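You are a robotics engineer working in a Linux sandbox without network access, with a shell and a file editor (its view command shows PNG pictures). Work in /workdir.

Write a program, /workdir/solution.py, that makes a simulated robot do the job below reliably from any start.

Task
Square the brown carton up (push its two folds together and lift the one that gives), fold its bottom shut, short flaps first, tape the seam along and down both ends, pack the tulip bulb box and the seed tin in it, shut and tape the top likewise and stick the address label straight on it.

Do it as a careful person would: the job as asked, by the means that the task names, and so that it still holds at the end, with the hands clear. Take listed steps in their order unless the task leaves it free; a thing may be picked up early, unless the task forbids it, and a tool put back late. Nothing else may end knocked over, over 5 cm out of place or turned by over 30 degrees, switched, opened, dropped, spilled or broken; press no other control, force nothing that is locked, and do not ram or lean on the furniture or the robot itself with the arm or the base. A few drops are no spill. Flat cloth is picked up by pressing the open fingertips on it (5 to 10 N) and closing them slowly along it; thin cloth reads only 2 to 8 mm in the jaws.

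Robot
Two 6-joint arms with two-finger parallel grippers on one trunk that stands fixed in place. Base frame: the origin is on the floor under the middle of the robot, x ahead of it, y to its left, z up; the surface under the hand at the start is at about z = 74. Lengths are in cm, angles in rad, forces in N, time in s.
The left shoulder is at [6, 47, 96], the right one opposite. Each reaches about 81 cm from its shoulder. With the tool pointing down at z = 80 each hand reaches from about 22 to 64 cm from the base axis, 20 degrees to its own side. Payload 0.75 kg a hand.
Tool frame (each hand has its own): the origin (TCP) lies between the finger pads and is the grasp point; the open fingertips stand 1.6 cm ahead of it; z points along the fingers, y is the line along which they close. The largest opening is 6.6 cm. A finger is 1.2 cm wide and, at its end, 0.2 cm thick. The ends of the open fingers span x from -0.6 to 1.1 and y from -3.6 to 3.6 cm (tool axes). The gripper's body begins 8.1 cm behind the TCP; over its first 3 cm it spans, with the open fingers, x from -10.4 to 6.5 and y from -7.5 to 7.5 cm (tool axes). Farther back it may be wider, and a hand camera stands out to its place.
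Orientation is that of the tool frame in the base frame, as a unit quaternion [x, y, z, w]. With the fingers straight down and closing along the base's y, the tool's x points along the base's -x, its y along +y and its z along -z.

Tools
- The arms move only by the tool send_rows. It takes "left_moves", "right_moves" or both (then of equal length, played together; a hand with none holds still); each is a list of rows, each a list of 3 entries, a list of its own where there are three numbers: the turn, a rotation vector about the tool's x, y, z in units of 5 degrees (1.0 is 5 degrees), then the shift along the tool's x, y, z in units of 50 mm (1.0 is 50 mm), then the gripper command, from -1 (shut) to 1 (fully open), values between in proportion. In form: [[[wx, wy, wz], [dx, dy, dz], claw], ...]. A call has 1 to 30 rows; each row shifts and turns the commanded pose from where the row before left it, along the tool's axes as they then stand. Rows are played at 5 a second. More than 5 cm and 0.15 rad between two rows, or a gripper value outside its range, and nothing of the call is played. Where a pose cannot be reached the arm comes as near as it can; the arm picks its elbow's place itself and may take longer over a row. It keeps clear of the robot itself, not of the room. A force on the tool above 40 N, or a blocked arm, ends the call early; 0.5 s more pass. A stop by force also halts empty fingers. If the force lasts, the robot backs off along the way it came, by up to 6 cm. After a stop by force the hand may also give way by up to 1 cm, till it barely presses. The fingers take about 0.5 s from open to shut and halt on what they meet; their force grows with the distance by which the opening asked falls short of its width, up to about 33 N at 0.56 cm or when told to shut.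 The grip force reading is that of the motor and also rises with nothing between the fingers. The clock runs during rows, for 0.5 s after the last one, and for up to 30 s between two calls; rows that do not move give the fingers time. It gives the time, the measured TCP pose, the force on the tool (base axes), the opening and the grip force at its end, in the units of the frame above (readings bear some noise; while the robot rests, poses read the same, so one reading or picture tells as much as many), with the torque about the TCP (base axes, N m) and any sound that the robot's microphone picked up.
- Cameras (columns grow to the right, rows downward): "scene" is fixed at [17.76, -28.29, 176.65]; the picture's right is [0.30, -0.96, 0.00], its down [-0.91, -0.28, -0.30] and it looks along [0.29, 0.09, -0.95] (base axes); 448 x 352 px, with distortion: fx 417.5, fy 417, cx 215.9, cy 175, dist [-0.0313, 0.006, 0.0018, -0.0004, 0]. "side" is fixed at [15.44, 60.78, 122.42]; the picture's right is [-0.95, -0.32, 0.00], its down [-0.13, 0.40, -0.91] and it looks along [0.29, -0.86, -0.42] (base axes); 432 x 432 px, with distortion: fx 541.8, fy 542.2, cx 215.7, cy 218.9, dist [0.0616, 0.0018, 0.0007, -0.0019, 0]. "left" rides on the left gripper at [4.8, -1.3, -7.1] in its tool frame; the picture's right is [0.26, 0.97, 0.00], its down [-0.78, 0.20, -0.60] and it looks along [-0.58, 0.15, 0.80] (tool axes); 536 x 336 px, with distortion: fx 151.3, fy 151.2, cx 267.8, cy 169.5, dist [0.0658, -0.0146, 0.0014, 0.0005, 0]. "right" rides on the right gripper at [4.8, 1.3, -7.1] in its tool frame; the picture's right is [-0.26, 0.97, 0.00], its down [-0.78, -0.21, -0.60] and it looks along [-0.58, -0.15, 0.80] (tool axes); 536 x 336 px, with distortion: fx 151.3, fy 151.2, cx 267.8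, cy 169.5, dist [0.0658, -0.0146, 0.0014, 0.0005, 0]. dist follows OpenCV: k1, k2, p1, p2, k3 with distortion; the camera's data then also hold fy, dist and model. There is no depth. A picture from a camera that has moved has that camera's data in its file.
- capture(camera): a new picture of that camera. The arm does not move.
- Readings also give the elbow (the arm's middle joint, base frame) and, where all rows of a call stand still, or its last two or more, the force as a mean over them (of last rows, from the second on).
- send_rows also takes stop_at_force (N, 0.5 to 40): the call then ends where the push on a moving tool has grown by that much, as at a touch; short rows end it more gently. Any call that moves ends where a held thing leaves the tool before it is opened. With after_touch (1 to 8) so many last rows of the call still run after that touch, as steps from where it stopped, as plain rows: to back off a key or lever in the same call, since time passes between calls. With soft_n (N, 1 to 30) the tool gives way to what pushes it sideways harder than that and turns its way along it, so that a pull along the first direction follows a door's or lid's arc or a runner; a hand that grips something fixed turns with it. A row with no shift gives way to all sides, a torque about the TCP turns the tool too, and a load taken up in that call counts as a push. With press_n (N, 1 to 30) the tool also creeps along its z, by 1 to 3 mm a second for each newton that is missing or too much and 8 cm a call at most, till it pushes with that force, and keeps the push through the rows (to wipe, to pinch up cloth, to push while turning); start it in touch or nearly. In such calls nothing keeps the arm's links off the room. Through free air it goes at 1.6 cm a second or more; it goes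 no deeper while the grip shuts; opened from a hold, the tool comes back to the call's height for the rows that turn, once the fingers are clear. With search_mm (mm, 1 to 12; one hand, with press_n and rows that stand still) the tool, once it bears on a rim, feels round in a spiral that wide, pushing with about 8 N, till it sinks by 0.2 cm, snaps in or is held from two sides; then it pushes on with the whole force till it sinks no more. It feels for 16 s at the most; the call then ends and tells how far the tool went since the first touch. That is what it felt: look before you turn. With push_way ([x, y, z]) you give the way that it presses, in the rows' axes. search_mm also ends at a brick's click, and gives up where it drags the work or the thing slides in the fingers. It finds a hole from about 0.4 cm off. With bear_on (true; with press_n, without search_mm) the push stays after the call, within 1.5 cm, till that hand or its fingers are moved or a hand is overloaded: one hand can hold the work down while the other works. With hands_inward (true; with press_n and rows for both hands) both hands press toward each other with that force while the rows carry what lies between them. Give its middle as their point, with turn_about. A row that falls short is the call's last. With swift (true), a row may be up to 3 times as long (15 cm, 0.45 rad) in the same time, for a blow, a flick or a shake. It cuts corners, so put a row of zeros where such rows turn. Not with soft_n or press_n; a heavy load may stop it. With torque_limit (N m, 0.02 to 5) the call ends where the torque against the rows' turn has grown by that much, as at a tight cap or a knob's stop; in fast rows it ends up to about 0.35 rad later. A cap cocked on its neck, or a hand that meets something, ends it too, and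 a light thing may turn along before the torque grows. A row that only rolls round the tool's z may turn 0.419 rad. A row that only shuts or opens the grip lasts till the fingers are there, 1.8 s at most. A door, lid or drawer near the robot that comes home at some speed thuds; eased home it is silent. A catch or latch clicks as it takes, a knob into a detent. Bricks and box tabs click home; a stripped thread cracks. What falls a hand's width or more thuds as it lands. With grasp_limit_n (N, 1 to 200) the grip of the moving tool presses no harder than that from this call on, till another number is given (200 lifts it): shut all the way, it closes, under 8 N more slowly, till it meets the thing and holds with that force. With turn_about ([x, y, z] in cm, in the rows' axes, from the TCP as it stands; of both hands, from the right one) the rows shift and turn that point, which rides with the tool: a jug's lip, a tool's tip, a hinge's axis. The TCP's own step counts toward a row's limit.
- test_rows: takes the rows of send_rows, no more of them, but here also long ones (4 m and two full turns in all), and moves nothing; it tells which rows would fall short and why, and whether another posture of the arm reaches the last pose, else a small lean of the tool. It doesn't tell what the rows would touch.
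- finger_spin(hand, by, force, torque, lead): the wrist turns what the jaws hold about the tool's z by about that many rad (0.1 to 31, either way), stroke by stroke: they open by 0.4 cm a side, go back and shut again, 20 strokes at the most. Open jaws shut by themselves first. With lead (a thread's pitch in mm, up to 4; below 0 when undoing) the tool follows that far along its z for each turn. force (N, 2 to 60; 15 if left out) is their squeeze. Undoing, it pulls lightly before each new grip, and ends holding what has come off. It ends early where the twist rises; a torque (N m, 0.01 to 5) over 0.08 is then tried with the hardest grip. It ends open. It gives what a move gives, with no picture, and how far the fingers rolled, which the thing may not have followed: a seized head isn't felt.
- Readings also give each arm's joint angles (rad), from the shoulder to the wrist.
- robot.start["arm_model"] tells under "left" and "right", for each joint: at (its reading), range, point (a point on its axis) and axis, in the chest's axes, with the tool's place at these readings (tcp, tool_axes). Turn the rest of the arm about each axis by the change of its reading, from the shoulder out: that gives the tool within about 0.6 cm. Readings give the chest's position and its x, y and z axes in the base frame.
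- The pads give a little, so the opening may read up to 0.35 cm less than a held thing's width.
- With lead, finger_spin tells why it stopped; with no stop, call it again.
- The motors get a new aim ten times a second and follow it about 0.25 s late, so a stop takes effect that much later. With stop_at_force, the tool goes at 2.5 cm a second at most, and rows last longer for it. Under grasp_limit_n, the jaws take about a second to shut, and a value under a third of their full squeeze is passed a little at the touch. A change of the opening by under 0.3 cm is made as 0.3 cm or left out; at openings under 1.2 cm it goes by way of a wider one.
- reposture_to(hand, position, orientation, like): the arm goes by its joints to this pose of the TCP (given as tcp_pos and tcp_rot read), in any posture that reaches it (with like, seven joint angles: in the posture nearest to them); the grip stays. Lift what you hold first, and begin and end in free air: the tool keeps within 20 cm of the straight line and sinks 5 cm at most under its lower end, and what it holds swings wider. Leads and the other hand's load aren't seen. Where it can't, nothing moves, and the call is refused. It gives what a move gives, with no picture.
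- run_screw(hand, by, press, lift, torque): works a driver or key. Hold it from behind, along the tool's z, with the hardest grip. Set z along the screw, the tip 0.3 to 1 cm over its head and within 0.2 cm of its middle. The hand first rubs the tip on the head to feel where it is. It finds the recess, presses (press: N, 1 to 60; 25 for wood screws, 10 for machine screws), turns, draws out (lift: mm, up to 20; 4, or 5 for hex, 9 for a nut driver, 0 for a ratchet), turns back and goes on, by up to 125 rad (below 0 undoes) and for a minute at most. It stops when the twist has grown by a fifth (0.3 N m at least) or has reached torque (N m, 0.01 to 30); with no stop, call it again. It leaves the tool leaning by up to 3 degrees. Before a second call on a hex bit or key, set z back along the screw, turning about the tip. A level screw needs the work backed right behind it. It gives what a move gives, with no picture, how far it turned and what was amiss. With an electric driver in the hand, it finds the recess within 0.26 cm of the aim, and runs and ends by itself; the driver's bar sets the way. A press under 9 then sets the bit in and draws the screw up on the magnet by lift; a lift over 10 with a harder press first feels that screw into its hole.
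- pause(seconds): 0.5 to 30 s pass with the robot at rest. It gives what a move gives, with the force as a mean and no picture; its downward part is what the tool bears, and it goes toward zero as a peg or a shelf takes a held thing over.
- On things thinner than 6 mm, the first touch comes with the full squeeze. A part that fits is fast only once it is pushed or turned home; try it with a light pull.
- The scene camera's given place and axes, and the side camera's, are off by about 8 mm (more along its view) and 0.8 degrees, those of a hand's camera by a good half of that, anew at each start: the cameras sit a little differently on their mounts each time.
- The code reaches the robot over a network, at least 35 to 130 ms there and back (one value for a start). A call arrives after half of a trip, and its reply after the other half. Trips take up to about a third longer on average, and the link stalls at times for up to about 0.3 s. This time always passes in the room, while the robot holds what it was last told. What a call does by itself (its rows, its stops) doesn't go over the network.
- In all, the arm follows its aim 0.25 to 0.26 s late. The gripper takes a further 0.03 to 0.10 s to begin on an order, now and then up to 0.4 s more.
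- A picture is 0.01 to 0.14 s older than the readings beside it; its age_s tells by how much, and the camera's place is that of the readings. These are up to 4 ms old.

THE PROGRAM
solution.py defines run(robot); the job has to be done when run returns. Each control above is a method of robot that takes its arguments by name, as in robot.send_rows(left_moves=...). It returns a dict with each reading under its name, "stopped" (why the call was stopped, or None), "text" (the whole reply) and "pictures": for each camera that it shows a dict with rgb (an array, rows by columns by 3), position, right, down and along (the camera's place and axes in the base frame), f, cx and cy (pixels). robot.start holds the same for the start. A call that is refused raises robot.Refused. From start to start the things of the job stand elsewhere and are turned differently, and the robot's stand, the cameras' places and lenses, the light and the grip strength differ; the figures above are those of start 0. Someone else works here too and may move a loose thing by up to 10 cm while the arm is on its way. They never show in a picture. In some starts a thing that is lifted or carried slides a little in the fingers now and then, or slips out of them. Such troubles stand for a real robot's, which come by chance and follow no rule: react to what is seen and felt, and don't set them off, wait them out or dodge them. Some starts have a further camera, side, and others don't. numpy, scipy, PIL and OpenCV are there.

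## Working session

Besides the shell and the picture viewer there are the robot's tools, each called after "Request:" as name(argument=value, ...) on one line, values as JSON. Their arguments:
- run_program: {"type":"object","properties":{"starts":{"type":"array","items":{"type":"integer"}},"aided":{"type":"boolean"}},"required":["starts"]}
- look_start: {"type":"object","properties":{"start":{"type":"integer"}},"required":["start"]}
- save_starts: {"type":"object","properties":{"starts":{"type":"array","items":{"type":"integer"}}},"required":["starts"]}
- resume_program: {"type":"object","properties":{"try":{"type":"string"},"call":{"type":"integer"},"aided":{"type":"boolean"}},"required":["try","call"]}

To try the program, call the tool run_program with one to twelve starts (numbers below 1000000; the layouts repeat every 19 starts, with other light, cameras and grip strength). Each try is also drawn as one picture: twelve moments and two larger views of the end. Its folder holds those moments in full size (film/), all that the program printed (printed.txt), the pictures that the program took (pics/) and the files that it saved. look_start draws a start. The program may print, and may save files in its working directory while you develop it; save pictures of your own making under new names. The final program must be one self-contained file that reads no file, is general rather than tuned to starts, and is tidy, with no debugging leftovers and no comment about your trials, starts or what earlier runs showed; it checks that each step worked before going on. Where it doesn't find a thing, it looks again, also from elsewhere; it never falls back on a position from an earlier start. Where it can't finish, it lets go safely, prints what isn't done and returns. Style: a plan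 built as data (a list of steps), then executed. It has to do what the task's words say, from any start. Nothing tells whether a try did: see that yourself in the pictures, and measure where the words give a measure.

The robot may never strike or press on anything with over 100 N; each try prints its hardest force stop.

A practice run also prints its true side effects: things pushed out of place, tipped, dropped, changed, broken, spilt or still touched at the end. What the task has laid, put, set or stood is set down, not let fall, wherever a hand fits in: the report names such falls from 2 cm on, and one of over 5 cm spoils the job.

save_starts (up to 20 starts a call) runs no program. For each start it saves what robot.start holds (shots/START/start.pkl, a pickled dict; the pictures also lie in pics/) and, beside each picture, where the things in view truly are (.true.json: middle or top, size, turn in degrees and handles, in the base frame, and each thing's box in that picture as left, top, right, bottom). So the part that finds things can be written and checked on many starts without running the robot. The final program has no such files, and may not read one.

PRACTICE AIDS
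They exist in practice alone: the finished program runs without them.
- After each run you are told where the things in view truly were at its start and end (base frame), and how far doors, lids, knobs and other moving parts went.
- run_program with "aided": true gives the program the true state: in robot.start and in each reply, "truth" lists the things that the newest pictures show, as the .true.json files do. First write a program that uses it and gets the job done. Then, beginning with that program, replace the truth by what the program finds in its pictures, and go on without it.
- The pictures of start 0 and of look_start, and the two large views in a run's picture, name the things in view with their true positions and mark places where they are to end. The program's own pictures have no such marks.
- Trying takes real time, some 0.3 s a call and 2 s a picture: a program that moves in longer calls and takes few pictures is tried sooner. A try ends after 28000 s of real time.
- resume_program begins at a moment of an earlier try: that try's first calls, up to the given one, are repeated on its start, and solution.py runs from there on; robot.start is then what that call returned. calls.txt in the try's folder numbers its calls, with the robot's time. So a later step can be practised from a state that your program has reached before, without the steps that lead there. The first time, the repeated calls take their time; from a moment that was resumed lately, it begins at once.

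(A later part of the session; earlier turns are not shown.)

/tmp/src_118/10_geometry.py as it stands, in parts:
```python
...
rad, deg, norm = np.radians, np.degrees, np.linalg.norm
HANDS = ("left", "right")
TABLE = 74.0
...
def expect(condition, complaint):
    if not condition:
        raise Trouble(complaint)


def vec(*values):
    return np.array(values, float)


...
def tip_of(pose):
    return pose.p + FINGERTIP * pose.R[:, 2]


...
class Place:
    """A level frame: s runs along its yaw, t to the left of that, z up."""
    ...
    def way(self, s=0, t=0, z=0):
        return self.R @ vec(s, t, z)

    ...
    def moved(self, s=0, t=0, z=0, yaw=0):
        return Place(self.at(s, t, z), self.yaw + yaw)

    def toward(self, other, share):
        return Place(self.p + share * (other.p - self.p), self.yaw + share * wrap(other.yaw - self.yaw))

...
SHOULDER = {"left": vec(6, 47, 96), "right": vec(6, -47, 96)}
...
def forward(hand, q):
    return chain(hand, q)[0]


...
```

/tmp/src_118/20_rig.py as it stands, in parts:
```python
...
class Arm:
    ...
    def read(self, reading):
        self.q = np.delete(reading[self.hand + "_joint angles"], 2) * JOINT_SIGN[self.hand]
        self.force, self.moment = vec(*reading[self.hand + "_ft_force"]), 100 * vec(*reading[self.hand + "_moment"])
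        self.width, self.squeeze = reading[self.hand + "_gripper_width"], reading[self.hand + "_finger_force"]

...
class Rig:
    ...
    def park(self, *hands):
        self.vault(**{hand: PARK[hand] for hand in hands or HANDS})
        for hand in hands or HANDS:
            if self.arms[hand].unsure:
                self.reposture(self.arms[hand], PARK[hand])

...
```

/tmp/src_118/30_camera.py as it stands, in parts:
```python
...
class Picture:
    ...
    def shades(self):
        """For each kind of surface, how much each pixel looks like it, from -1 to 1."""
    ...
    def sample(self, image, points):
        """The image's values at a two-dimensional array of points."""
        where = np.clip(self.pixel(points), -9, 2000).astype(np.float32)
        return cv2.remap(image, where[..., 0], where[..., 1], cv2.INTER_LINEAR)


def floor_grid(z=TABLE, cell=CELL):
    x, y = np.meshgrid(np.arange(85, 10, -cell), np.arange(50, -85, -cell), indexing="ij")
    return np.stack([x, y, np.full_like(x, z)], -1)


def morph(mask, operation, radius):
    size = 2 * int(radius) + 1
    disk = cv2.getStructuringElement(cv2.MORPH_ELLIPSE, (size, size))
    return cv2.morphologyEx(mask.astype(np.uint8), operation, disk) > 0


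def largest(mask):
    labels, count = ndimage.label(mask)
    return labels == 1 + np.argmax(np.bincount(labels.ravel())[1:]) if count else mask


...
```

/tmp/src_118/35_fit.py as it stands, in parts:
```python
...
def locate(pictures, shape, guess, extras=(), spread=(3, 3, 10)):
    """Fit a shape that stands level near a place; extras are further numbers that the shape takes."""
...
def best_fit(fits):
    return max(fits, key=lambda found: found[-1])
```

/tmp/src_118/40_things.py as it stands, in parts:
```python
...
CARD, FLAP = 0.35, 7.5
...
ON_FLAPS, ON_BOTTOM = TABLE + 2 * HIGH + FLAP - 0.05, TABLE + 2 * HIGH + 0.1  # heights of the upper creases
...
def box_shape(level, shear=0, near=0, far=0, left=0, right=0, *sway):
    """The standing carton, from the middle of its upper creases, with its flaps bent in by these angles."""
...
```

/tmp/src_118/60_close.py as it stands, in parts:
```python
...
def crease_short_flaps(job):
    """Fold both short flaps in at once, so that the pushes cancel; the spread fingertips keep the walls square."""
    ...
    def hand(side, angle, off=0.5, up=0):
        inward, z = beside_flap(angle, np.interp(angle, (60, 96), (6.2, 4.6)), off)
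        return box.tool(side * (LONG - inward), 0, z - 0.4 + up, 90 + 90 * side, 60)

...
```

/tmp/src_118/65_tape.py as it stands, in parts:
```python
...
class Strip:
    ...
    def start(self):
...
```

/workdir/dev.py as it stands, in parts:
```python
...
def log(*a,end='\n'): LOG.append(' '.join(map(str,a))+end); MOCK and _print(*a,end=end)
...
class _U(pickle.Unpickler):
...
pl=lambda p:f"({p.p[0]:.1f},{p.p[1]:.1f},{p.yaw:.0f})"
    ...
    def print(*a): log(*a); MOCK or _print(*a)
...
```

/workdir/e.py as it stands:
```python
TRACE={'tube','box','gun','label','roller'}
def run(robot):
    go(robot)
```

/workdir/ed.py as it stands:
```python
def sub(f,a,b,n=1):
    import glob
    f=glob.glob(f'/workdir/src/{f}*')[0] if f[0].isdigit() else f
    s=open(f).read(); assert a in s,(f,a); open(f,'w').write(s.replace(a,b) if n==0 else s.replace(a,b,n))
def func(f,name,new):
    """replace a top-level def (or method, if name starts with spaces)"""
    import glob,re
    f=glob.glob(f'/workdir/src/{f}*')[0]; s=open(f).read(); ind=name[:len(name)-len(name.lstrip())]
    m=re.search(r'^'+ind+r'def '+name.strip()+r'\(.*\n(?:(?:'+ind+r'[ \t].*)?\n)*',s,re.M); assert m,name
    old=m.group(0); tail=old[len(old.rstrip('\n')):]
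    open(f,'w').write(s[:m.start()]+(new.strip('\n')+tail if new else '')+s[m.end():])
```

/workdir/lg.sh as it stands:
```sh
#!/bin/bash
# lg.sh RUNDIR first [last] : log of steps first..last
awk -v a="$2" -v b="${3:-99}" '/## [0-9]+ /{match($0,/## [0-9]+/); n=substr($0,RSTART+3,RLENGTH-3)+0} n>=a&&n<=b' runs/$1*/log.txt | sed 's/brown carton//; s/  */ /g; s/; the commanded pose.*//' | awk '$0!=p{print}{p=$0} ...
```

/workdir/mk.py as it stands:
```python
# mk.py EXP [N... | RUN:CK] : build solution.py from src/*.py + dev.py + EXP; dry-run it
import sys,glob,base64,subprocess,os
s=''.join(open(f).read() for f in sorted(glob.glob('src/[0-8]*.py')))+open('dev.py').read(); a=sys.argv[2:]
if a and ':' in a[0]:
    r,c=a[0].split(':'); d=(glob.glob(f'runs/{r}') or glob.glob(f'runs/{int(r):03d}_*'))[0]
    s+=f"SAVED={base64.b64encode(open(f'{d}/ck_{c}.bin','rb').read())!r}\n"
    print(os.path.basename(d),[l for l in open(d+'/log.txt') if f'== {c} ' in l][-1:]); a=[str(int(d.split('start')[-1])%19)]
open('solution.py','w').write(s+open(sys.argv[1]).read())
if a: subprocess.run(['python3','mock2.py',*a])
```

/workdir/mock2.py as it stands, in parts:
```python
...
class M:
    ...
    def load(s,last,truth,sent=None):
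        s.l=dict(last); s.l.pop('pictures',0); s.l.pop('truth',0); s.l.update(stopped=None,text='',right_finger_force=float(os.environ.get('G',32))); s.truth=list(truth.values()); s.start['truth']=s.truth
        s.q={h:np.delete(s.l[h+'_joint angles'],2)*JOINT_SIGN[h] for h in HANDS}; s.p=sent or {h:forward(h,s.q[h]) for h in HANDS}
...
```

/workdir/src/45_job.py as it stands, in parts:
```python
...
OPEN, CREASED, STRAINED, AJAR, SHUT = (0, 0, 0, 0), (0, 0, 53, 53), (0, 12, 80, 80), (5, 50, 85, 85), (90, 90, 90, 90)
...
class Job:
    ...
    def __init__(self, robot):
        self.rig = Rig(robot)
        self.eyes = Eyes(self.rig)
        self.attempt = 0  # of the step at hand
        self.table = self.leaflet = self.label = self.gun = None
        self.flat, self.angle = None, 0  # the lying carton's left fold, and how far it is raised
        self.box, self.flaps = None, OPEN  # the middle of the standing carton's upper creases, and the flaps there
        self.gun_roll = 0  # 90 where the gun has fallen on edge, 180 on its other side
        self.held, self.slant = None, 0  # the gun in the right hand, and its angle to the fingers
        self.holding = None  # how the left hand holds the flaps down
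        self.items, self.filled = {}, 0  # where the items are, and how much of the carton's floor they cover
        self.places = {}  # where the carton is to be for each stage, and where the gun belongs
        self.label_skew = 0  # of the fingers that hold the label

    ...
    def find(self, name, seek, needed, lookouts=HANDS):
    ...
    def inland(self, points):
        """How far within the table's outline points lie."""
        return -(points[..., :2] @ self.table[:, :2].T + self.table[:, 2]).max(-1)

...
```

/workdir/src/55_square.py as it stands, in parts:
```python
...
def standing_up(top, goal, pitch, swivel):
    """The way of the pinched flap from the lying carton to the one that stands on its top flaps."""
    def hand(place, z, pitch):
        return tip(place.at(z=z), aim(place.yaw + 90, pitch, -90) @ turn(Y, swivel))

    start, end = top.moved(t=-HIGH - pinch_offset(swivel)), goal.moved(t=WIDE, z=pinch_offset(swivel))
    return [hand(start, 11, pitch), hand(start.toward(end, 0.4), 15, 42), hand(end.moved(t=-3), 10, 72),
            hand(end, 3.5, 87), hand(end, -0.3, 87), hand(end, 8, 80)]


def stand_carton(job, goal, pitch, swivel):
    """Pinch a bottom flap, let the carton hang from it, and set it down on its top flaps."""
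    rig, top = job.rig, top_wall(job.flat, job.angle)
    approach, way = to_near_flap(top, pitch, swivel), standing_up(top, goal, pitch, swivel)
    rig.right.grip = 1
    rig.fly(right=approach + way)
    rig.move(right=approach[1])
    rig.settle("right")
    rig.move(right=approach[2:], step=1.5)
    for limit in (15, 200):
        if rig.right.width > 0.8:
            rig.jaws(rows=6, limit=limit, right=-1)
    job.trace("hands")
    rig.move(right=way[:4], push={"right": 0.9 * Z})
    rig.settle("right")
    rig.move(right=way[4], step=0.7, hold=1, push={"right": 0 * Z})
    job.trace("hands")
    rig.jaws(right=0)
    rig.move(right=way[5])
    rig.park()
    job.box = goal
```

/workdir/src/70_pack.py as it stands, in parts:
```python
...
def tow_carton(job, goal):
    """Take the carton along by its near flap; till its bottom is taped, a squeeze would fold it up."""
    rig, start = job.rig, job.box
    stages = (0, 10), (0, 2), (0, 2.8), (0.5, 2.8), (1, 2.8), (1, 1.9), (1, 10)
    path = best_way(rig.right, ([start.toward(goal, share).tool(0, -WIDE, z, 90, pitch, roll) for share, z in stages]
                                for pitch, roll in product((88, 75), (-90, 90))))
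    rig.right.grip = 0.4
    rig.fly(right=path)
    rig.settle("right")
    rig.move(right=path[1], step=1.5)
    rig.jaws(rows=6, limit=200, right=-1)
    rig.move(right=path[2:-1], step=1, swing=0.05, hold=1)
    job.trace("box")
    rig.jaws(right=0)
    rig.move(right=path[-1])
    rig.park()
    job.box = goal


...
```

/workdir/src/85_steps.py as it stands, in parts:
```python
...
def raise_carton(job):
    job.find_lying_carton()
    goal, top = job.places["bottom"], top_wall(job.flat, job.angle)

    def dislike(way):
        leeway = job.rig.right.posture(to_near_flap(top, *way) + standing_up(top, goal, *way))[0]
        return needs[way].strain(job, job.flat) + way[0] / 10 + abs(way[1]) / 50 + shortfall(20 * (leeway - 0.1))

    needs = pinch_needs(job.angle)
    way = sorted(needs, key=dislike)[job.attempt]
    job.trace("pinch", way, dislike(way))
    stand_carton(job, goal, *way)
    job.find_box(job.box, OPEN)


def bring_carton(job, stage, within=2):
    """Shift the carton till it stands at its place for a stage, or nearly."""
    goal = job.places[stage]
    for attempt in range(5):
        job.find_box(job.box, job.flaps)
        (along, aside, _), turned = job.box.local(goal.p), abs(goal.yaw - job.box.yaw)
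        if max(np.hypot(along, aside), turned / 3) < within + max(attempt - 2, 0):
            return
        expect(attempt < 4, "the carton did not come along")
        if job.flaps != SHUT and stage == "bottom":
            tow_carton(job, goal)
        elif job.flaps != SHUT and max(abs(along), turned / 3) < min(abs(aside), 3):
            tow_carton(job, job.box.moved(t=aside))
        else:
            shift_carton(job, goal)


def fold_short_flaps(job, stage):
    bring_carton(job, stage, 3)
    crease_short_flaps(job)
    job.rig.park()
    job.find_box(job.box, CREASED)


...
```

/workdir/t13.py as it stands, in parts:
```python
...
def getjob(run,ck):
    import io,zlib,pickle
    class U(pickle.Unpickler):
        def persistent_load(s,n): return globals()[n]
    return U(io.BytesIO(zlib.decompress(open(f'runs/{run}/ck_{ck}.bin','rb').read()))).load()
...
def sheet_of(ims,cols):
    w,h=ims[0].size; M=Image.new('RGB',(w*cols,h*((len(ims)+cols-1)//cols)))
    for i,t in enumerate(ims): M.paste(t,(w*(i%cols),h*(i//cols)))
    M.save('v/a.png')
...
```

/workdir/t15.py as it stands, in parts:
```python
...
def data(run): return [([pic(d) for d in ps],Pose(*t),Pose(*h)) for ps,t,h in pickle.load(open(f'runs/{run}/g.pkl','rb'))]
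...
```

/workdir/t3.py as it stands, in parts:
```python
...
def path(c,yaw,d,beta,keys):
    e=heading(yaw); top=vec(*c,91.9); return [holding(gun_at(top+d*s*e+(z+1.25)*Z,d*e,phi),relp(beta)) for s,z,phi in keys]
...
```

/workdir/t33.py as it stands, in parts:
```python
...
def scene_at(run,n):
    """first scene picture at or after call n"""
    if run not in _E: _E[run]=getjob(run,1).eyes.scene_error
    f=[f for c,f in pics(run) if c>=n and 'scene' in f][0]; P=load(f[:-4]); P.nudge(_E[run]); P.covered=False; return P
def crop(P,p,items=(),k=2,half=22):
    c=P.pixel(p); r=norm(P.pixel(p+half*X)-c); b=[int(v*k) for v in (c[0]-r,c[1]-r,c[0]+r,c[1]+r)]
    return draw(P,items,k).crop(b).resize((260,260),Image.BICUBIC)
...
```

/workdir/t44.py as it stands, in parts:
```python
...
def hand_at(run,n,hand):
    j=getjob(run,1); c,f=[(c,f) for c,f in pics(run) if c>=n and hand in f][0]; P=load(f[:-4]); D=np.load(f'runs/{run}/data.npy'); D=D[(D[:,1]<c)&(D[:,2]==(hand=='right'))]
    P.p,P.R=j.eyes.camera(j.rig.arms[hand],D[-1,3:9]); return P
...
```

View /workdir/v/a.png

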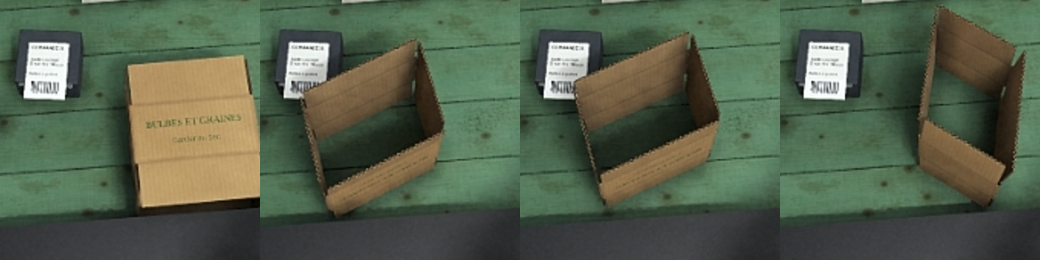

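```bash
cd /workdir && cat t56.py | head -20; python3 t56.py 118_start97 7 r 4:11; sed -n '203,209p' runs/118_start97/calls.txt | cut -c1-200
```

```text
# t56.py RUN step hand slice: joints and orientation error
import numpy as np,glob,cv2,sys,re
exec(open('src/10_geometry.py').read())
np.set_printoptions(suppress=True,precision=2,linewidth=200)
D=np.load(f'runs/{sys.argv[1]}/data.npy'); D=D[(D[:,0]==int(sys.argv[2]))&np.isin(D[:,2],['lr'.index(c) for c in sys.argv[3]])]
for r in eval('D['+sys.argv[4]+']'):
    h=HANDS[int(r[2])]; P,Q=forward(h,r[3:9]),forward(h,r[15:21])
    print(int(r[1]),h[0],tip_of(Q).round(1),r[15:21],'e',(tip_of(P)-tip_of(Q)).round(1),deg(rotvec(P.R@Q.R.T)).round(),'F',-r[21:24].round())
203 r [ 24.1 -22.8  90.6] [ 1.69  0.19  2.58 -1.45  1.33  1.21] e [0. 0. 0.] [-0. -0.  0.] F [ 2. -2. -3.]
204 r [ 41.3 -10.6  96.6] [ 0.84  0.52  1.08 -0.09  1.52 -1.1 ] e [ 2.5 -2.5  1.6] [ 0. -3. -3.] F [  0.  14. -14.]
205 r [ 41.3 -10.6  96.6] [ 0.84  0.52  1.08 -0.09  1.52 -1.1 ] e [ 1.8 -2.   0.1] [-1. -0. -3.] F [ -3.  12. -17.]
206 r [ 41.3 -10.6  96.6] [ 0.84  0.52  1.08 -0.09  1.52 -1.1 ] e [ 1.1 -1.   0.6] [ 1. -0. -2.] F [ -5.   5. -16.]
207 r [ 41.3 -10.6  96.6] [ 0.84  0.52  1.08 -0.09  1.52 -1.1 ] e [ 1.2 -1.2 -0. ] [-0. -0. -2.] F [ -4.   8. -19.]
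208 r [ 41.3 -10.6  92.8] [ 0.84  0.54  1.18 -0.09  1.4  -1.1 ] e [-1.7  1.3 -1.6] [-1.  2.  2.] F [-1. -2. -4.]
209 r [ 41.3 -10.6  92.8] [ 0.84  0.54  1.18 -0.09  1.4  -1.1 ] e [-1.6  1.1 -1.9] [-1.  2.  2.] F [-2. -1. -2.]
203 342.8 s send_rows
204 347.0 s send_rows
205 348.1 s send_rows
206 349.1 s send_rows
207 350.1 s send_rows
208 352.1 s send_rows
209 353.6 s send_rows
```

```bash
cd /workdir && cat > /tmp/p1.py <<'E'
from ed import *
sub('55','''hand(start.toward(end, 0.4), 15, 42), hand(end.moved(t=-3), 10, 72),
            hand(end, 3.5, 87),''','''hand(start.toward(end, 0.4), 15, 42), hand(end.moved(t=-4), 12, 72),
            hand(end.moved(t=-2), 8, 84), hand(end, 3.5, 87),''')
sub('55','''way[:4], push''','''way[:-2], push''')
sub('55','''right=way[4],''','''right=way[-2],''')
sub('55','''right=way[5])''','''right=way[-1])''')
func('45','    find_box','''
    def seek_box(self, picture, near, flaps):
        """Fit the standing carton near a place; failing that, where the most card shows, turned ever further."""
        level, shut = near.p[2], flaps == SHUT
        loose = level == ON_FLAPS and not shut
        bends = [0.1] * 4 if shut else (20 if flaps == AJAR else 1.5, 5 + flaps[1], 3, 3)
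        grid = floor_grid((TABLE + level + FLAP * (not shut)) / 2)
        card = (picture.sample(picture.shades["card"], grid) > 0) & (self.inland(grid) > -8)
        outline = largest(morph(ndimage.binary_fill_holes(card), cv2.MORPH_OPEN, 8))
        middle = (*grid[outline, :2].mean(0), level) if outline.any() else near.p

        def fitted(guess, shear=0):
            return locate([picture], lambda *x: box_shape(level, *x), guess, (shear, *flaps, 0, 0), (2, 2, 8, 1 + 7 * loose, *bends, 0.12, 0.12))

        fits = [fitted(near)] + [fitted(Place(middle, near.yaw + by)) for by in (0, -25, 25)]
        if best_fit(fits)[-1] < 0.7:
            fits += [fitted(Place(middle, near.yaw + by), 15 * loose) for by in range(-80, 81, 20)]
        return best_fit(fits)

    def find_box(self, near, flaps, lookouts=HANDS):
        self.box, (self.shear, *_) = self.find(
            "standing carton", lambda picture: self.seek_box(picture, near, flaps), 0.5 if flaps == SHUT else 0.6, lookouts)
        self.flaps = flaps
''')
sub('45','''        self.gun_roll = 0 ''','''        self.shear = 0  # how far it is out of square
        self.gun_roll = 0 ''')
E
PYTHONPATH=. python3 /tmp/p1.py; python3 mk.py e.py; cat t13.py | head -12; cat > t60.py <<'E'
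from t33 import *
import os
for d in sorted(glob.glob('runs/11[68]_*')):
    run=os.path.basename(d); L=open(d+'/log.txt').read(); out=[]
    for st in (8,18):
        if f'== {st+1} ' not in L: continue
        ns=re.findall(r'see standing.*?#(\d+)',L.split(f'## {st} ')[-1].split(f'## {st+1} ')[0])
        if run=='118_start97': ns=ns[:-1]
        j=getjob(run,st+1 if run!='118_start97' else st)
        for n in ns[-2:]:
            P=scene_at(run,int(n)); r=[j.seek_box(P,j.box,f) for f in (OPEN,CREASED)]; out+=['%.2f/%.2f'%(r[0][2],r[1][2])]
        if run=='118_start97': out+=[pl(r[0][0]),r[0][1].round()]
    print(run,*out)
E
python3 t60.py
```

```text
from t7 import *
from t5 import load
import glob,sys
def getjob(run,ck):
    import io,zlib,pickle
    class U(pickle.Unpickler):
        def persistent_load(s,n): return globals()[n]
    return U(io.BytesIO(zlib.decompress(open(f'runs/{run}/ck_{ck}.bin','rb').read()))).load()
def scenes(run):
    j=getjob(run,1); out=[]
    for f in sorted(glob.glob(f'runs/{run}/pics/*scene.png')):
        P=load(f[:-4]); P.nudge(j.eyes.scene_error); P.name=f.split('/')[-1]; out.append(P)
116_start32 0.95/0.81 0.92/0.93 0.90/0.79 0.90/0.94
116_start36 0.94/0.61 0.95/0.94
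116_start59
116_start62 0.98/0.78 0.79/0.93
116_start64 0.87/0.81 0.83/0.98
116_start68 0.92/0.76 0.95/0.95 0.94/0.78 0.98/1.00
116_start70 0.93/0.73 0.96/0.96
116_start72 0.89/0.65 0.90/0.82
116_start74 0.91/0.81 0.90/0.95
116_start75 0.95/0.76 0.80/0.93 0.89/0.71 0.74/0.90
116_start77 0.88/0.76 0.80/0.92 0.81/0.74 0.84/0.88
116_start78 0.92/0.78 0.80/0.92 0.92/0.73 0.93/0.94
118_start79 0.90/0.79 0.97/0.97
118_start81 0.96/0.77 0.76/0.92 0.98/0.76 0.77/0.89
118_start83 0.89/0.77 0.77/0.92
118_start84 0.91/0.68 0.93/0.94 0.96/0.72 0.97/0.98
118_start87 0.92/0.77 0.94/0.95
118_start89 0.89/0.73 0.90/0.94
118_start90 0.97/0.76 0.96/0.96 0.77/0.59 0.83/0.78
118_start92 0.90/0.75 0.73/0.88 0.97/0.79 0.77/0.90
118_start93 0.90/0.76 0.86/0.90 0.97/0.80 0.94/0.98
118_start94 0.91/0.74 0.73/0.86 0.97/0.77 0.72/0.79
118_start96 0.93/0.71 0.96/0.96 0.82/0.69 0.85/0.82
118_start97 0.82/0.78 0.76/0.60 (34.9,-24.3,-14) [25.  3. -3.  0.  3.  0. -0.]
```

```bash
cd /workdir && cat > /tmp/p1.py <<'E'
from ed import *
sub('85','''        if max(np.hypot(along, aside), turned / 3) < within + max(attempt - 2, 0):''','''        if max(np.hypot(along, aside), turned / 3, abs(job.shear) / 2 * (job.flaps == OPEN)) < within + max(attempt - 2, 0):''')
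sub('70','''    stages = (0, 10), (0, 2), (0, 2.8), (0.5, 2.8), (1, 2.8), (1, 1.9), (1, 10)
''','''    up = 4.5 if start.p[2] == ON_FLAPS else 2.8  # hanging free, it springs square
    stages = (0, 10), (0, 2), (0, up), (0.5, up), (1, up), (1, 1.9), (1, 10)
''')
sub('85','''    bring_carton(job, stage, 3)
    crease_short_flaps(job)
    job.rig.park()
    job.find_box(job.box, CREASED)
''','''    job.flaps = OPEN
    bring_carton(job, stage, 3)
    yaw = job.box.yaw
    crease_short_flaps(job)
    job.rig.park()
    job.find_box(job.box, CREASED)
    expect(abs(job.box.yaw - yaw) < 20, "the carton gave way")
''')
E
PYTHONPATH=. python3 /tmp/p1.py; W=170 ./lg.sh 118_start87 1 3 | grep -v "^ [lr] tip" | head -14;  W=170 ./lg.sh 118_start87 15 15 | head -8;  W=200 ./lg.sh 118_start83 11 13 | grep -v "^ *\[[-0-9. ]*\] \[\|^RIP" | head -24
```

```text
## 1 find the things
 see label (49.4,-3.7,-0) m=1.00 #57 err [ 0.4 -0.2] -0
 see tape gun (30.7,-68.1,9) [-0. -0.] m=0.79 #57 err [0.7 0.3] -1
 see lying carton (35.3,-16.3,-90) [1.9] m=0.97 #57 | front err [0.3 0. ] -0.0
 see tulip bulb box (39.1,-7.4,82) m=0.88 #57 err [ 0.4 -0.2] -1
 see seed tin (28.7,-10.0,-0) m=1.00 #57 err [ 0.3 -0.1] 44
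 places {'gun': '(30.7,-68.1,9)', 'flat': '(34.0,-12.0,-90)', 'bottom': '(34.1,-13.3,-69)', 'packing': '(32.8,-5.6,-79)', 'top': '(34.7,-11.9,-72)'} from (35.3,-16.3,-90)
== 2 call 57 t 81
## 2 stand the tulip bulb box out of the way
 see tulip bulb box (39.1,-7.4,82) m=0.88 #57 err [ 0.4 -0.2] -1
 az -0.11
 see tulip bulb box (39.0,-7.2,83) m=1.00 #65 err [0.3 0. ] -0
 see tulip bulb box (52.4,15.8,83) m=0.97 #83 err [ 0.5 -0.2] -0
== 3 call 83 t 135
## 15 pack the tulip bulb box
 see standing carton (33.4,-5.5,-81) [-1.1 0.3 1.7 -0.6 1.2 0. 0. ] m=0.97 #428 | wall [-0.5 7.3 -5.2] -0.7
 floor 287.6 9.6
 see tulip bulb box (52.4,15.8,83) m=0.83 #428 err [ 0.5 -0.2] -0
 az 0.71
 see tulip bulb box (52.4,15.8,83) m=0.00 #436 err [-4.9 3.9] -2
Trouble with 'pack the tulip bulb box': the tulip bulb box has been moved
## 15 pack the tulip bulb box
## 11 take the tape gun
 see standing carton (36.1,-10.5,-53) [ 1.8 90. 90. 90. 90. 0.2 0. ] m=0.75 #351 | backB=90 frontB=90 leftB=90 leftW=88 rightB=90 c=[ 35.8 -10.6 86.6] yaw=-53 ez=0.00 a=[ 0. 0. -1.] wall [-0.3 -8. -5.
 see tape gun (28.4,-53.2,18) [0. 0.] m=0.74 #351
 see held [28.8 0.4 0.2 0.1 1.4 0.4] m=0.48 #363 true 30.0 [-0.2 0.4 -0. ] roller err [-0.2 0.2 0.8]
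 [ 365 ['heard: thud', 'stopped in row 9 (right hand): the held thing left the tool
Trouble with 'take the tape gun': stopped in row 9 (right hand): the held thing left the tool
## 11 take the tape gun
 see standing carton (36.1,-10.5,-53) [ 1.7 90. 90. 90. 90. 0.2 0. ] m=0.77 #371 | backB=90 frontB=89 leftB=90 leftW=88 rightB=90 c=[ 35.8 -10.6 86.6] yaw=-53 ez=0.00 a=[ 0. 0. -1.] wall [-0.3 -7.9 -5
 see tape gun (22.6,-39.1,34) [-0. -0.] m=0.00 #371
 see tape gun (23.8,-38.9,35) [174.7 -1.2] m=0.66 #375
 [ 382 ["right hand out of reach, approached as far as the arm can: row 2 (row 2: the arm would meet the robot's body; short by 0.9 cm and 0.0 rad)"] ]
 [ 383 ["right hand out of reach, approached as far as the arm can: row 1 (row 1: the arm would meet the robot's body; short by 1.9 cm and 0.017 rad)"] ]
 [ 384 ["right hand out of reach, approached as far as the arm can: row 1 (row 1: the arm would meet the robot's body; short by 1.9 cm and 0.017 rad)"] ]
 [ 385 ["right hand out of reach, approached as far as the arm can: row 1 (row 1: the arm would meet the robot's body; short by 1.8 cm and 0.0 rad)"] ]
 [ 386 ["right hand out of reach, approached as far as the arm can: row 1 (row 1: the arm would meet the robot's body; short by 1.8 cm and 0.0 rad)"] ]
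 [ 387 ["right hand out of reach, approached as far as the arm can: row 1 (row 1: the arm would meet the robot's body; short by 1.8 cm and 0.0 rad)"] ]
 [ 388 ["right hand out of reach, approached as far as the arm can: row 1 (row 1: the arm would meet the robot's body; short by 1.8 cm and 0.0 rad)"] ]
Trouble with 'take the tape gun': the right hand fell short
## 11 take the tape gun
 see standing carton (36.1,-10.5,-53) [ 1.7 90. 90. 90. 90. 0.2 0. ] m=0.77 #392 | backB=90 frontB=90 leftB=90 leftW=88 rightB=90 c=[ 35.8 -10.6 86.6] yaw=-53 ez=0.00 a=[ 0. 0. -1.] wall [-0.3 -7.9 -5
 see tape gun (22.6,-39.1,34) [-0. -0.] m=0.00 #392
 see tape gun (23.8,-38.9,35) [174.8 -1.3] m=0.65 #396
 REFUSED 397 reposture_to right [-0.79 -0.78 0. 2.15 0. 1.56 -0.79] [ 0.44 -0.93 0. 2.3 -3.14 -1.29 -0.22] it found no way there; nothing moved
 [ 405 ["right hand out of reach, approached as far as the arm can: row 2 (row 2: the arm would meet the robot's body; short by 1.0 cm and 0.0 rad)"] ]
```

```bash
cd /workdir && cat t44.py | head -12; W=200 ./lg.sh 118_start94 99 | head -8; tail -5 runs/118_start94/log.txt | cut -c1-200; cat > t61.py <<'E'
from t44 import *
ims=[]
for run,n,c in (('118_start79',615,(45,-33,78)),('118_start94',None,(47,-52,78))):
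    if n is None: n=int(re.findall(r'see tape gun.*?#(\d+)',open(f'runs/{run}/log.txt').read())[-2])
    for P in (scene_at(run,n),hand_at(run,n+1,'right')): ims.append(crop(P,vec(*c),half=24,k=3).resize((420,420)))
sheet_of(ims,2)
E
python3 t61.py
```

```text
from t33 import *
RESTS = (0,0), (180,0), (90,-7), (-90,27), (-90,10), (-90,-20), (0,15), (180,15)
def hand_at(run,n,hand):
    j=getjob(run,1); c,f=[(c,f) for c,f in pics(run) if c>=n and hand in f][0]; P=load(f[:-4]); D=np.load(f'runs/{run}/data.npy'); D=D[(D[:,1]<c)&(D[:,2]==(hand=='right'))]
    P.p,P.R=j.eyes.camera(j.rig.arms[hand],D[-1,3:9]); return P
ims=[]
def test(run,n,two=True):
    P=scene_at(run,n); P.covered=True; Ps=[P]+([hand_at(run,n+1,'right')] if two else []); out=[]; t0=time.time()
    for rest in RESTS:
        sh=lambda *x:gun_shape(gun_rest(*x))
        p,x,m=max((locate(Ps,sh,search(Q,sh(*rest),TABLE,ALL_ROUND),rest,(3,3,10,3,5)) for Q in Ps),key=lambda f:f[2]); out.append((m,x,p))
    out.sort(key=lambda o:-o[0]); m,x,p=out[0]
## 99 TIP 2
## 23 put the tape gun back again
   see tape gun (46.3,-61.3,29) [0. 0.] m=0.00 #734 err [  1.2 -12.5] -33
   see tape gun (59.7,-56.2,153) [-91.1 -22.6] m=0.23 #738 err [14.6 -7.4] 1
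Trouble with 'put the tape gun back again': the tape gun is not to be seen
GAVE UP at 23
```

View /workdir/v/a.png

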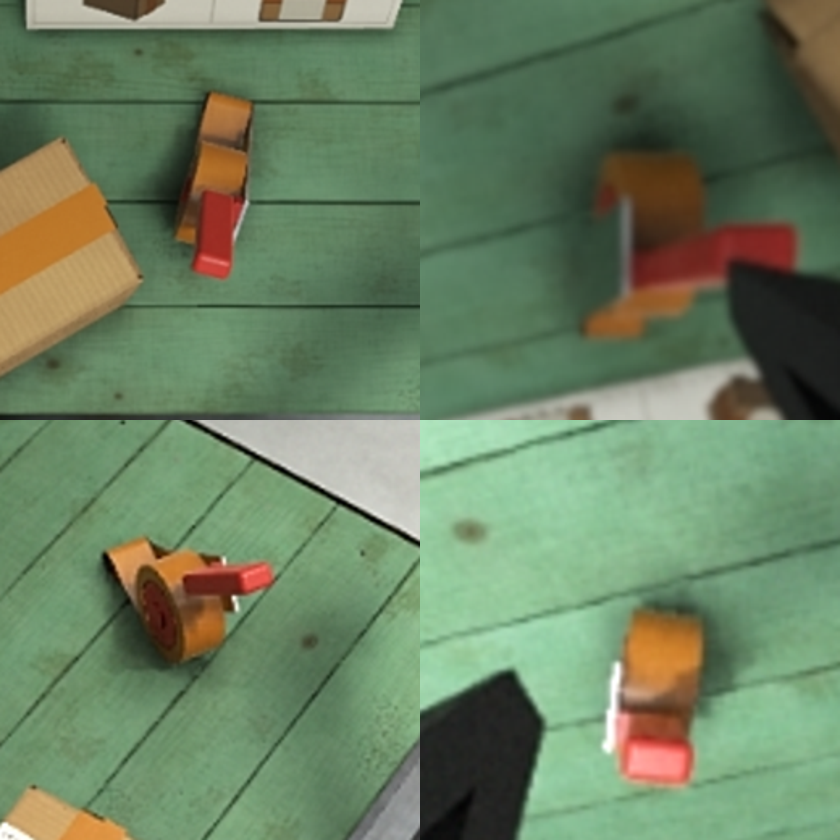

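```bash
cd /workdir && python3 - <<'E'
import numpy as np,glob,re
exec(open('src/10_geometry.py').read())
np.set_printoptions(suppress=True,precision=2,linewidth=200)
mx=[]
for d in sorted(glob.glob('runs/1[01]?_*')):
    try: D=np.load(d+'/data.npy'); L=open(d+'/log.txt').read()
    except Exception: continue
    if D.ndim<2: continue
    last=-9
    for n,h in re.findall(r'\[ (\d+) \[.(left|right) hand out of reach.*?meet the robot',L):
        r=D[(D[:,1]==int(n))&(D[:,2]==(h=='right'))]
        if len(r) and int(n)>last+3:
            q=r[0,3:9]; P=forward(h,q); w=P.p-20*P.R[:,2]
            print(d[5:],n,h,int(r[0,0]),q,'tip',tip_of(P).round(1),'z',P.R[:,2],'x',P.R[:,0],'wd',norm(w-SHOULDER[h]).round(1))
        last=int(n)
    mx.append(D[:,5].max())
print(np.sort(mx)[-8:])
E
```

```text
107_start20 581 left 14 [-1.27  0.28  2.36 -0.62 -0.83 -2.69] tip [28.9  5.1 90.2] z [ 0.66 -0.68 -0.3 ] x [ 0.1  -0.32  0.94] wd 28.4
107_start40 398 left 14 [-1.13  0.56  2.2   0.07 -0.89 -2.85] tip [27.5 -1.2 84.2] z [ 0.36 -0.89 -0.29] x [-0.19 -0.37  0.91] wd 32.6
107_start49 761 left 24 [-1.1   0.54  2.16  0.03 -0.57  0.29] tip [29.   0.6 80.1] z [ 0.37 -0.77 -0.53] x [ 0.05  0.58 -0.81] wd 33.7
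111_start32 197 right 7 [-0.81 -0.74  2.86 -2.02 -1.4  -0.36] tip [ 25.5 -39.6  96.7] z [ 0.59  0.67 -0.45] x [ 0.68 -0.71 -0.16] wd 14.3
111_start45 370 left 14 [-1.21  0.57  2.18 -0.15 -0.93 -2.76] tip [27.2 -2.2 85. ] z [ 0.45 -0.86 -0.25] x [-0.17 -0.36  0.92] wd 33.2
115_start32 204 right 7 [-0.57 -0.37  2.99 -1.66 -1.11 -0.83] tip [ 27.4 -37.8  91.1] z [ 0.61  0.67 -0.42] x [ 0.68 -0.72 -0.15] wd 10.6
115_start32 424 left 14 [-1.09  0.41  2.19  0.41 -0.82  2.67] tip [25.  -2.6 89.9] z [ 0.17 -0.95 -0.25] x [ 0.29 -0.19  0.94] wd 32.8
115_start32 439 left 14 [-1.09  0.41  2.2   0.4  -0.82  2.68] tip [24.9 -2.5 90. ] z [ 0.18 -0.95 -0.25] x [ 0.3  -0.19  0.94] wd 32.6
115_start36 555 left 17 [-1.17  0.55  2.11 -0.34 -0.58  0.43] tip [30.2 -0.1 81. ] z [ 0.5  -0.71 -0.51] x [-0.08  0.54 -0.84] wd 34.8
115_start59 457 left 17 [-1.12  0.52  2.13  0.12 -0.5   0.31] tip [27.8 -0.4 80.5] z [ 0.31 -0.77 -0.56] x [ 0.15  0.62 -0.77] wd 34.4
115_start63 387 left 14 [-1.22  0.58  2.16 -0.39 -0.9  -2.63] tip [30.  -0.5 84.2] z [ 0.59 -0.76 -0.28] x [-0.11 -0.42  0.9 ] wd 33.6
118_start83 382 right 11 [ 0.44  0.    2.62 -3.05 -0.48 -0.23] tip [ 25.2 -36.9  78.3] z [ 0.01  0.05 -1.  ] x [0.83 0.56 0.04] wd 21.3
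118_start83 405 right 11 [ 0.44  0.02  2.62 -3.04 -0.49 -0.22] tip [ 25.1 -36.9  78.2] z [ 0.    0.05 -1.  ] x [0.84 0.54 0.03] wd 21.4
118_start83 428 right 11 [ 0.43 -0.04  2.63 -3.05 -0.53 -0.23] tip [ 24.5 -37.3  79. ] z [-0.    0.05 -1.  ] x [0.83 0.55 0.03] wd 20.9
118_start90 415 left 14 [-1.23  0.58  2.14 -0.37 -0.9  -2.66] tip [29.6 -1.5 84.8] z [ 0.57 -0.77 -0.27] x [-0.11 -0.39  0.91] wd 34.1
[2.75 2.85 2.86 2.86 2.86 2.94 2.96 3.01]
```

```bash
cd /workdir && python3 - <<'E'
import glob,re
n=0
for d in sorted(glob.glob('runs/1[01]?_*')):
    try: L=open(d+'/log.txt').read()
    except Exception: continue
    if '## 0 ' not in L or '## 11' not in L: continue
    n+=1; out=[]
    T={int(l.split()[0]):float(l.split()[1]) for l in open(d+'/calls.txt') if l[0].isdigit()}
    for m in re.finditer(r'\[ (\d+) \[[^\n]*row (\d+) \((\w)[^\n]*held thing left',L):
        st=re.findall(r'## (\d+)',L[:m.start()])[-1]; seg=L[:m.start()].split('## ')[-1]
        nxt=re.findall(r'see (?:tape gun|tulip bulb box|seed tin) (\(.*?\) (?:\[.*?\])?) ?m=([\d.]+)',L[m.end():].split('## ')[1] if '## ' in L[m.end():] else '')
        out.append(f"st{st} held{seg.count('see held')} row{m.group(2)} ->{nxt[-1] if nxt and int(st)>10 else nxt[:1]}")
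    if out: print(d[5:],'OK' if '== 27' in L else 'gave up '+str(re.findall(r'GAVE UP at (\d+)',L)),*out,sep=' | ')
print(n)
E
for d in runs/118_*; do grep -h "see held\|## [12]1" $d/log.txt | sed 's/.*see held \[\([0-9]*\).*/\1/; s/##.*/|/' | tr '\n' ' '; echo; done
```

```text
100_start12 | gave up ['11'] | st10 held0 row5 ->[('(35.4,-62.5,14) ', '0.72')]
100_start3 | gave up ['10'] | st10 held0 row4 ->[('(37.1,-56.0,19) ', '0.78')]
101_start3 | gave up ['10'] | st11 held0 row8 ->('(46.0,-50.0,81) ', '0.83')
101_start6 | gave up ['10'] | st3 held0 row5 ->[('(25.0,14.3,-0) ', '1.00')] | st10 held0 row15 ->[('(24.9,-40.8,-20) ', '0.14')] | st10 held0 row1 ->[('(24.9,-40.8,-20) ', '0.14')] | st10 held1 row8 ->[('(39.1,-52.4,-42) ', '0.24')]
107_start39 | OK | st13 held0 row5 ->('(39.1,-62.7,7) [1]', '0.72')
111_start47 | OK | st11 held0 row7 ->('(38.2,-62.8,14) [1]', '0.74')
111_start48 | gave up ['23'] | st23 held0 row10 ->('(28.3,-45.3,163) [1]', '0.36')
115_start36 | gave up ['17'] | st11 held0 row7 ->('(28.0,-57.3,6) [0]', '0.75') | st16 held0 row7 ->('(26.0,26.0,-0) ', '1.00')
115_start50 | OK | st13 held0 row7 ->('(35.0,-62.0,17) [0]', '0.72')
115_start59 | gave up ['22'] | st22 held0 row1 ->[] | st21 held0 row14 ->('(37.0,-69.3,61) [0]', '0.82')
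115_start63 | OK | st2 held0 row5 ->[('(29.2,3.8,-3) ', '1.00')]
115_start65 | OK | st21 held0 row10 ->('(25.1,-35.4,-31) [180]', '0.66')
116_start78 | gave up ['21'] | st16 held0 row5 ->('(41.0,13.5,-0) ', '1.00') | st21 held0 row11 ->('(25.4,-54.2,178) [180]', '0.26')
118_start79 | gave up ['13'] | st11 held0 row5 ->('(36.5,-55.9,16) [-0. -0.]', '0.76') | st11 held2 row14 ->('(34.1,-28.3,-19) [176.7  -0.1]', '0.62') | st13 held0 row5 ->('(40.0,-31.6,-11) [-90.  27.]', '0.32')
118_start83 | gave up ['11'] | st11 held1 row9 ->('(23.8,-38.9,35) [174.7  -1.2]', '0.66')
118_start84 | OK | st11 held0 row16 ->('(25.3,-30.7,8) [175.2  -3.1]', '0.57') | st16 held0 row5 ->('(31.2,30.1,-0) ', '1.00') | st16 held0 row6 ->('(30.8,29.3,-0) ', '1.00') | st21 held0 row7 ->('(30.0,-60.2,5) [-0. -0.]', '0.81')
118_start93 | OK | st21 held0 row10 ->('(31.7,-59.1,13) [-0.  0.]', '0.67')
63
| |    see held  [26.9  0.9  0.2 -0.   0.9 -0.9] m=0.37 #346 true 27.6 [ 0.3  0.3 -0.4] roller err [-0.3 -0.1  0.9]    see held  [30.6  0.9  0.3  0.   1.3 -1. ] m=0.53 #350 true 30.6 [ 0.4  0.3 -0.4] roller err [-0.  -0.2  0.6]    see held  [32.1  0.8  0.3  0.   0.8 -0.8] m=0.53 #354 true 32.3 [ 0.3  0.4 -0.4] roller err [-0.1  0.   0.7] |    see held  [29.2  0.4  0.2  0.1  1.7 -1.3] m=0.40 #473 true 29.2 [-0.2  0.3 -0.3] roller err [ 0.  -0.1  0.6]    see held  [29.7  0.4  0.2  0.1  1.7 -1.3] m=0.41 #477 true 29.8 [-0.2  0.2 -0.4] roller err [-0.  -0.3  0.7] |    see held  [64.4 -0.4  0.2  1.5  1.7  0.4] m=0.56 #502 true 67.4 [-1.   0.2  1.5] roller err [0.  0.4 1.2] 
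|    see held  [38.5  0.7  0.2  0.4  0.3 -0.3] m=0.58 #393 true 39.9 [-0.  -0.3  0.6] roller err [0.2 0.7 0.7] |    see held  [28.5  0.6  0.2  0.   2.1 -0.7] m=0.50 #673 true 29.5 [ 0.  -0.2  0.4] roller err [0.4 0.5 0.5]    see held  [30.3  0.6  0.2  0.1  1.2 -0.3] m=0.54 #677 true 31.4 [ 0.  -0.2  0.5] roller err [0.3 0.7 0.5]    see held  [32.5  0.7  0.1  0.1  0.9 -0.2] m=0.53 #681 true 34.1 [ 0.  -0.3  0.5] roller err [0.2 0.6 0.7] 
|    see held  [28.8  0.4  0.2  0.1  1.4  0.4] m=0.48 #363 true 30.0 [-0.2  0.4 -0. ] roller err [-0.2  0.2  0.8] | | | 
| |    see held  [50.8 -0.6  0.3  0.3  1.1  0. ] m=0.57 #368 true 51.7 [-1.2  0.2  0.4] roller err [0.3 0.2 0.6] | |    see held  [36.3  0.3  0.3  0.   1.1  0.1] m=0.52 #674 true 37.1 [-0.3  0.3  0. ] roller err [0.1 0.4 0.6]    see held  [46.7 -0.7  0.2  0.2  1.   0.3] m=0.55 #839 true 48.3 [-1.3  0.2  0.3] roller err [0.1 0.2 0.7] 
|    see held  [36.1  0.6  0.4  0.2  0.3  0.2] m=0.53 #326 true 37.8 [0.  0.4 0.4] roller err [0.  0.2 0.7] 
|    see held  [26.9  0.4  0.2  0.1  1.4  0.1] m=0.22 #328 true 27.1 [-0.3  0.1 -0.4] roller err [-0.1  0.1  0.8]    see held  [27.5  0.5  0.2  0.   1.5  0.2] m=0.21 #332 true 28.4 [-0.2  0.2 -0.3] roller err [-0.2  0.3  0.9]    see held  [43.5  0.2  0.3  0.1  0.3 -0.2] m=0.42 #336 true 44.7 [-0.2  0.1  0. ] roller err [-0.1 -0.   0.7] |    see held  [31.   0.4  0.2  0.2  0.4  0.8] m=0.22 #482 true 30.7 [-0.4  0.2 -0.1] roller err [0.3 0.7 0.8]    see held  [32.1  0.6  0.1  0.2  0.4 -0.3] m=0.20 #487 true 31.2 [ 0.1  0.2 -0.1] roller err [0.3 0.2 0.4] |    see held  [25.8  0.4  0.2  0.4  0.6  0.7] m=0.11 #507 true 25.6 [-0.4  0.2 -0.2] roller err [0.  0.6 1. ] |    see held  [29.8  0.5  0.2  0.3  0.6  0.5] m=0.15 #530 true 29.7 [-0.2  0.1 -0.1] roller err [0.1 0.4 0.8]    see held  [33.6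  0.4  0.2  0.1  0.1 -0.7] m=0.24 #535 true 34.1 [-0.1  0.1  0. ] roller err [-0.  -0.1  0.6] 
|    see held  [27.1  0.7  0.2 -0.1  1.  -1.5] m=0.33 #321 true 27.4 [ 0.2  0.4 -0.9] roller err [-0.6 -0.5  0.7]    see held  [37.   0.9  0.4  0.   1.  -1.4] m=0.62 #326 true 37.9 [ 0.6  0.5 -0.7] roller err [-0.7 -0.2  0.9] |    see held  [33.   0.5  0.2 -0.   0.8 -0.5] m=0.50 #607 true 32.6 [ 0.2  0.3 -0.9] roller err [-0.4 -0.   0.6] 
|    see held  [37.5  0.4  0.3  0.2 -0.8  0.3] m=0.62 #290 true 39.8 [-0.1  0.1  0.6] roller err [-0.   0.4  0.7] |    see held  [41.   0.3  0.3  0.3  1.4 -0.2] m=0.69 #559 true 42.5 [-0.2  0.1  0.7] roller err [0.2 0.3 0.5] 
|    see held  [37.   0.7  0.2  0.1  1.   0.2] m=0.50 #391 true 37.6 [0.1 0.1 0. ] roller err [0.1 0.4 0.7] | |    see held  [25.2  0.7  0.2  0.   1.2  0.1] m=0.33 #680 true 26.3 [-0.   0.  -0.1] roller err [-0.1  0.3  0.9]    see held  [27.3  0.5  0.2 -0.   1.7  0.1] m=0.38 #684 true 28.1 [-0.1  0.1 -0.1] roller err [0.  0.5 0.8]    see held  [30.6  0.4  0.2  0.1  1.1  0.2] m=0.37 #688 true 30.7 [-0.1 -0.  -0.1] roller err [0.2 0.4 0.6] 
|    see held  [26.6  0.6  0.2 -0.2  0.6 -0.1] m=0.51 #289 true 27.7 [-0.   0.2 -0.3] roller err [-0.2  0.2  0.8]    see held  [35.5  0.5  0.3 -0.1 -0.2 -0.1] m=0.65 #293 true 36.8 [-0.   0.2 -0.2] roller err [-0.2  0.3  0.8] |    see held  [30.2  0.4  0.3 -0.1 -0.3  0.3] m=0.57 #548 true 31.5 [-0.1  0.3 -0.2] roller err [-0.3  0.6  0.8]    see held  [31.1  0.4  0.3 -0.1 -0.4  0.1] m=0.59 #552 true 32.4 [-0.2  0.2 -0.2] roller err [-0.2  0.4  0.8] 
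|    see held  [38.6  0.7  0.4  0.2  1.3 -0.5] m=0.62 #309 true 39.4 [0.1 0.2 0.5] roller err [0.4 0.1 0.3] |    see held  [35.7  0.4  0.3  0.1  1.  -0.9] m=0.63 #573 true 36.4 [-0.1  0.3  0.5] roller err [ 0.4 -0.2  0.2] 
```

```bash
cd /workdir && W=130 ./lg.sh 118_start79 12 12 | awk '/Trouble/{exit}{print}' | tail -19; echo; W=130 ./lg.sh 118_start81 22 22 | tail -15
```

```text
RIP [-4.3 0.1 1.2] [-3.9 -0.1 1.2] [-3. 5. 5.] 2.17 true [-4. 0.3 1.4] lean -6 Mz 4
RIP [-1.6 0.1 1.2] [-1.1 -0. 1.2] [-2. 5. 4.] 2.17 true [-1.2 0.2 1.4] lean -6 Mz 0
RIP [1.2 0.1 1.2] [ 1.6 -0.2 1.1] [-2. 5. 6.] 2.17 true [1.5 0.1 1.4] lean -6 Mz 6
RIP [3.9 0.2 1.2] [ 4.5 -0.1 1.2] [-2. 5. 5.] 2.17 true [4.3 0.2 1.4] lean -6 Mz 4
RIP [6.7 0.2 1.2] [ 7.3 -0. 1.2] [-1. 6. 6.] 2.17 true [7.1 0.2 1.4] lean -6 Mz 2
RIP [9.4 0.3 1.2] [9.9 0.1 1.2] [-2. 5. 4.] 2.17 true [9.8 0.3 1.4] lean -6 Mz 7
 [10. 0.2 1.7] [ 9.9 -0. 1.9] [-1. 2. -7.] 2.17 true [9.9 0.4 2.2] lean -8 Mz 7
 [13.6 0.2 2.4] [13.7 0.3 2.3] [-6. -4. -5.] 2.26 true [14.6 0.7 0.4] lean -64 Mz 22
 [13.8 0.1 0.8] [13.8 0.2 0.4] [-4. -3. -3.] 2.26 true [14. 0.6 -1.8] lean -84 Mz 23
RIP [12.1 -0. 0.8] [11.9 -0. 0.2] [12. 4. -7.] 2.26 true [12.1 0.3 -2. ] lean -85 Mz 36
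 [12.1 0. 0.2] [11.9 0. -0.1] [ 1. -4. -3.] 2.26 true [12.1 0.4 -2.3] lean -84 Mz 38
 [12.1 -0. -0.4] [11.8 -0. -0.7] [ 4. -1. -1.] 2.26 true [12.1 0.3 -2.9] lean -84 Mz 31
 [12.1 0. -1. ] [11.9 -0.1 -1.4] [ 4. -3. -2.] 2.26 true [12.1 0.3 -3.9] lean -83 Mz 35
RIP [12.1 0. -1.6] [11.9 0.1 -1.9] [ 3. -4. -1.] 2.26 true [12.1 0.5 -4.3] lean -84 Mz 37
 [12.1 0. -4.3] [10.6 -0. -3.8] [ 5. 5. -4.] 2.26 true [12.3 0.5 -5.6] lean -45 Mz 22
 [12.1 0. -4.3] [10.5 -0.1 -3.9] [ 4. 6. -3.] 2.26 true [12.4 0.6 -5.1] lean -36 Mz 20
 [12.1 0.1 -4.3] [10.6 -0. -3.9] [ 4. 5. -3.] 2.26 true [12.7 0.7 -4.9] lean -28 Mz 28
 [12.1 0.1 -4.3] [11. 0. -3.9] [ 4. 2. -1.] 2.26 true [13.2 0.9 -4.5] lean -20 Mz 33
 [12.1 0. -4.3] [11.3 0.3 -3.6] [4. 5. 0.] 2.26 true [13.9 0.8 -3.9] lean -11 Mz 35

RIP [3.9 0.3 1.2] [ 3.6 -0.1 0.9] [-4. 6. 4.] 2.18 true [4. 0.5 1.3] lean -7 Mz 2
RIP [6.7 0.3 1.2] [ 6.3 -0.1 0.9] [-2. 4. 3.] 2.18 true [6.5 0.3 1.3] lean -7 Mz -3
RIP [9.4 0.4 1.2] [9.2 0. 1. ] [-3. 6. 6.] 2.18 true [9.3 0.7 1.3] lean -7 Mz 2
 [10. 0.4 1.7] [10.2 0.3 1.8] [-1. 4. -5.] 2.18 true [10.4 0.7 2.1] lean -8 Mz 12
 [13.6 0.3 2.4] [14.1 0.4 2.1] [-4. -4. -4.] 2.18 true [14.6 0.6 1.8] lean -68 Mz 28
 [13.8 0.1 -0.7] [14.1 0.2 -1.1] [-4. -4. -1.] 2.18 true [14.5 0.6 -1.5] lean -88 Mz 25
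RIP [12.1 -0.1 -0.7] [12.1 0. -1.2] [ 9. 3. -9.] 2.18 true [12.4 0.2 -1.7] lean -89 Mz 30
 [12.1 -0.1 -1.3] [12. -0. -1.2] [ 1. -4. -1.] 2.18 true [12.4 0.2 -1.9] lean -88 Mz 28
 [12.1 -0. -1.9] [12. -0. -2.] [ 0. -3. -1.] 2.18 true [12.3 0.2 -2.8] lean -88 Mz 27
 [12.1 -0. -2.5] [12. 0.1 -2.5] [ 2. -3. -2.] 2.18 true [12.3 0.2 -3.3] lean -88 Mz 26
RIP [12.1 -0.1 -3.1] [12.1 0.1 -3.2] [-0. -4. -1.] 2.18 true [12.3 0.4 -3.9] lean -88 Mz 29
 [12.1 -0.1 -4.3] [11.5 0.1 -3.7] [ 3. 6. -6.] 2.18 true [12.5 0.4 -4.1] lean -49 Mz 29
 [12.1 -0.2 -4.3] [11.5 0.2 -3.6] [ 4. 5. -4.] 2.18 true [12.5 0.6 -3.7] lean -39 Mz 29
SNAP [12.1 -0.2 -4.3] [11.6 0.3 -3.5] [ 5. 6. -4.] 2.18 true [12.9 0.6 -3.7] lean -31 Mz 35
== 23 call 748 t 1161
```

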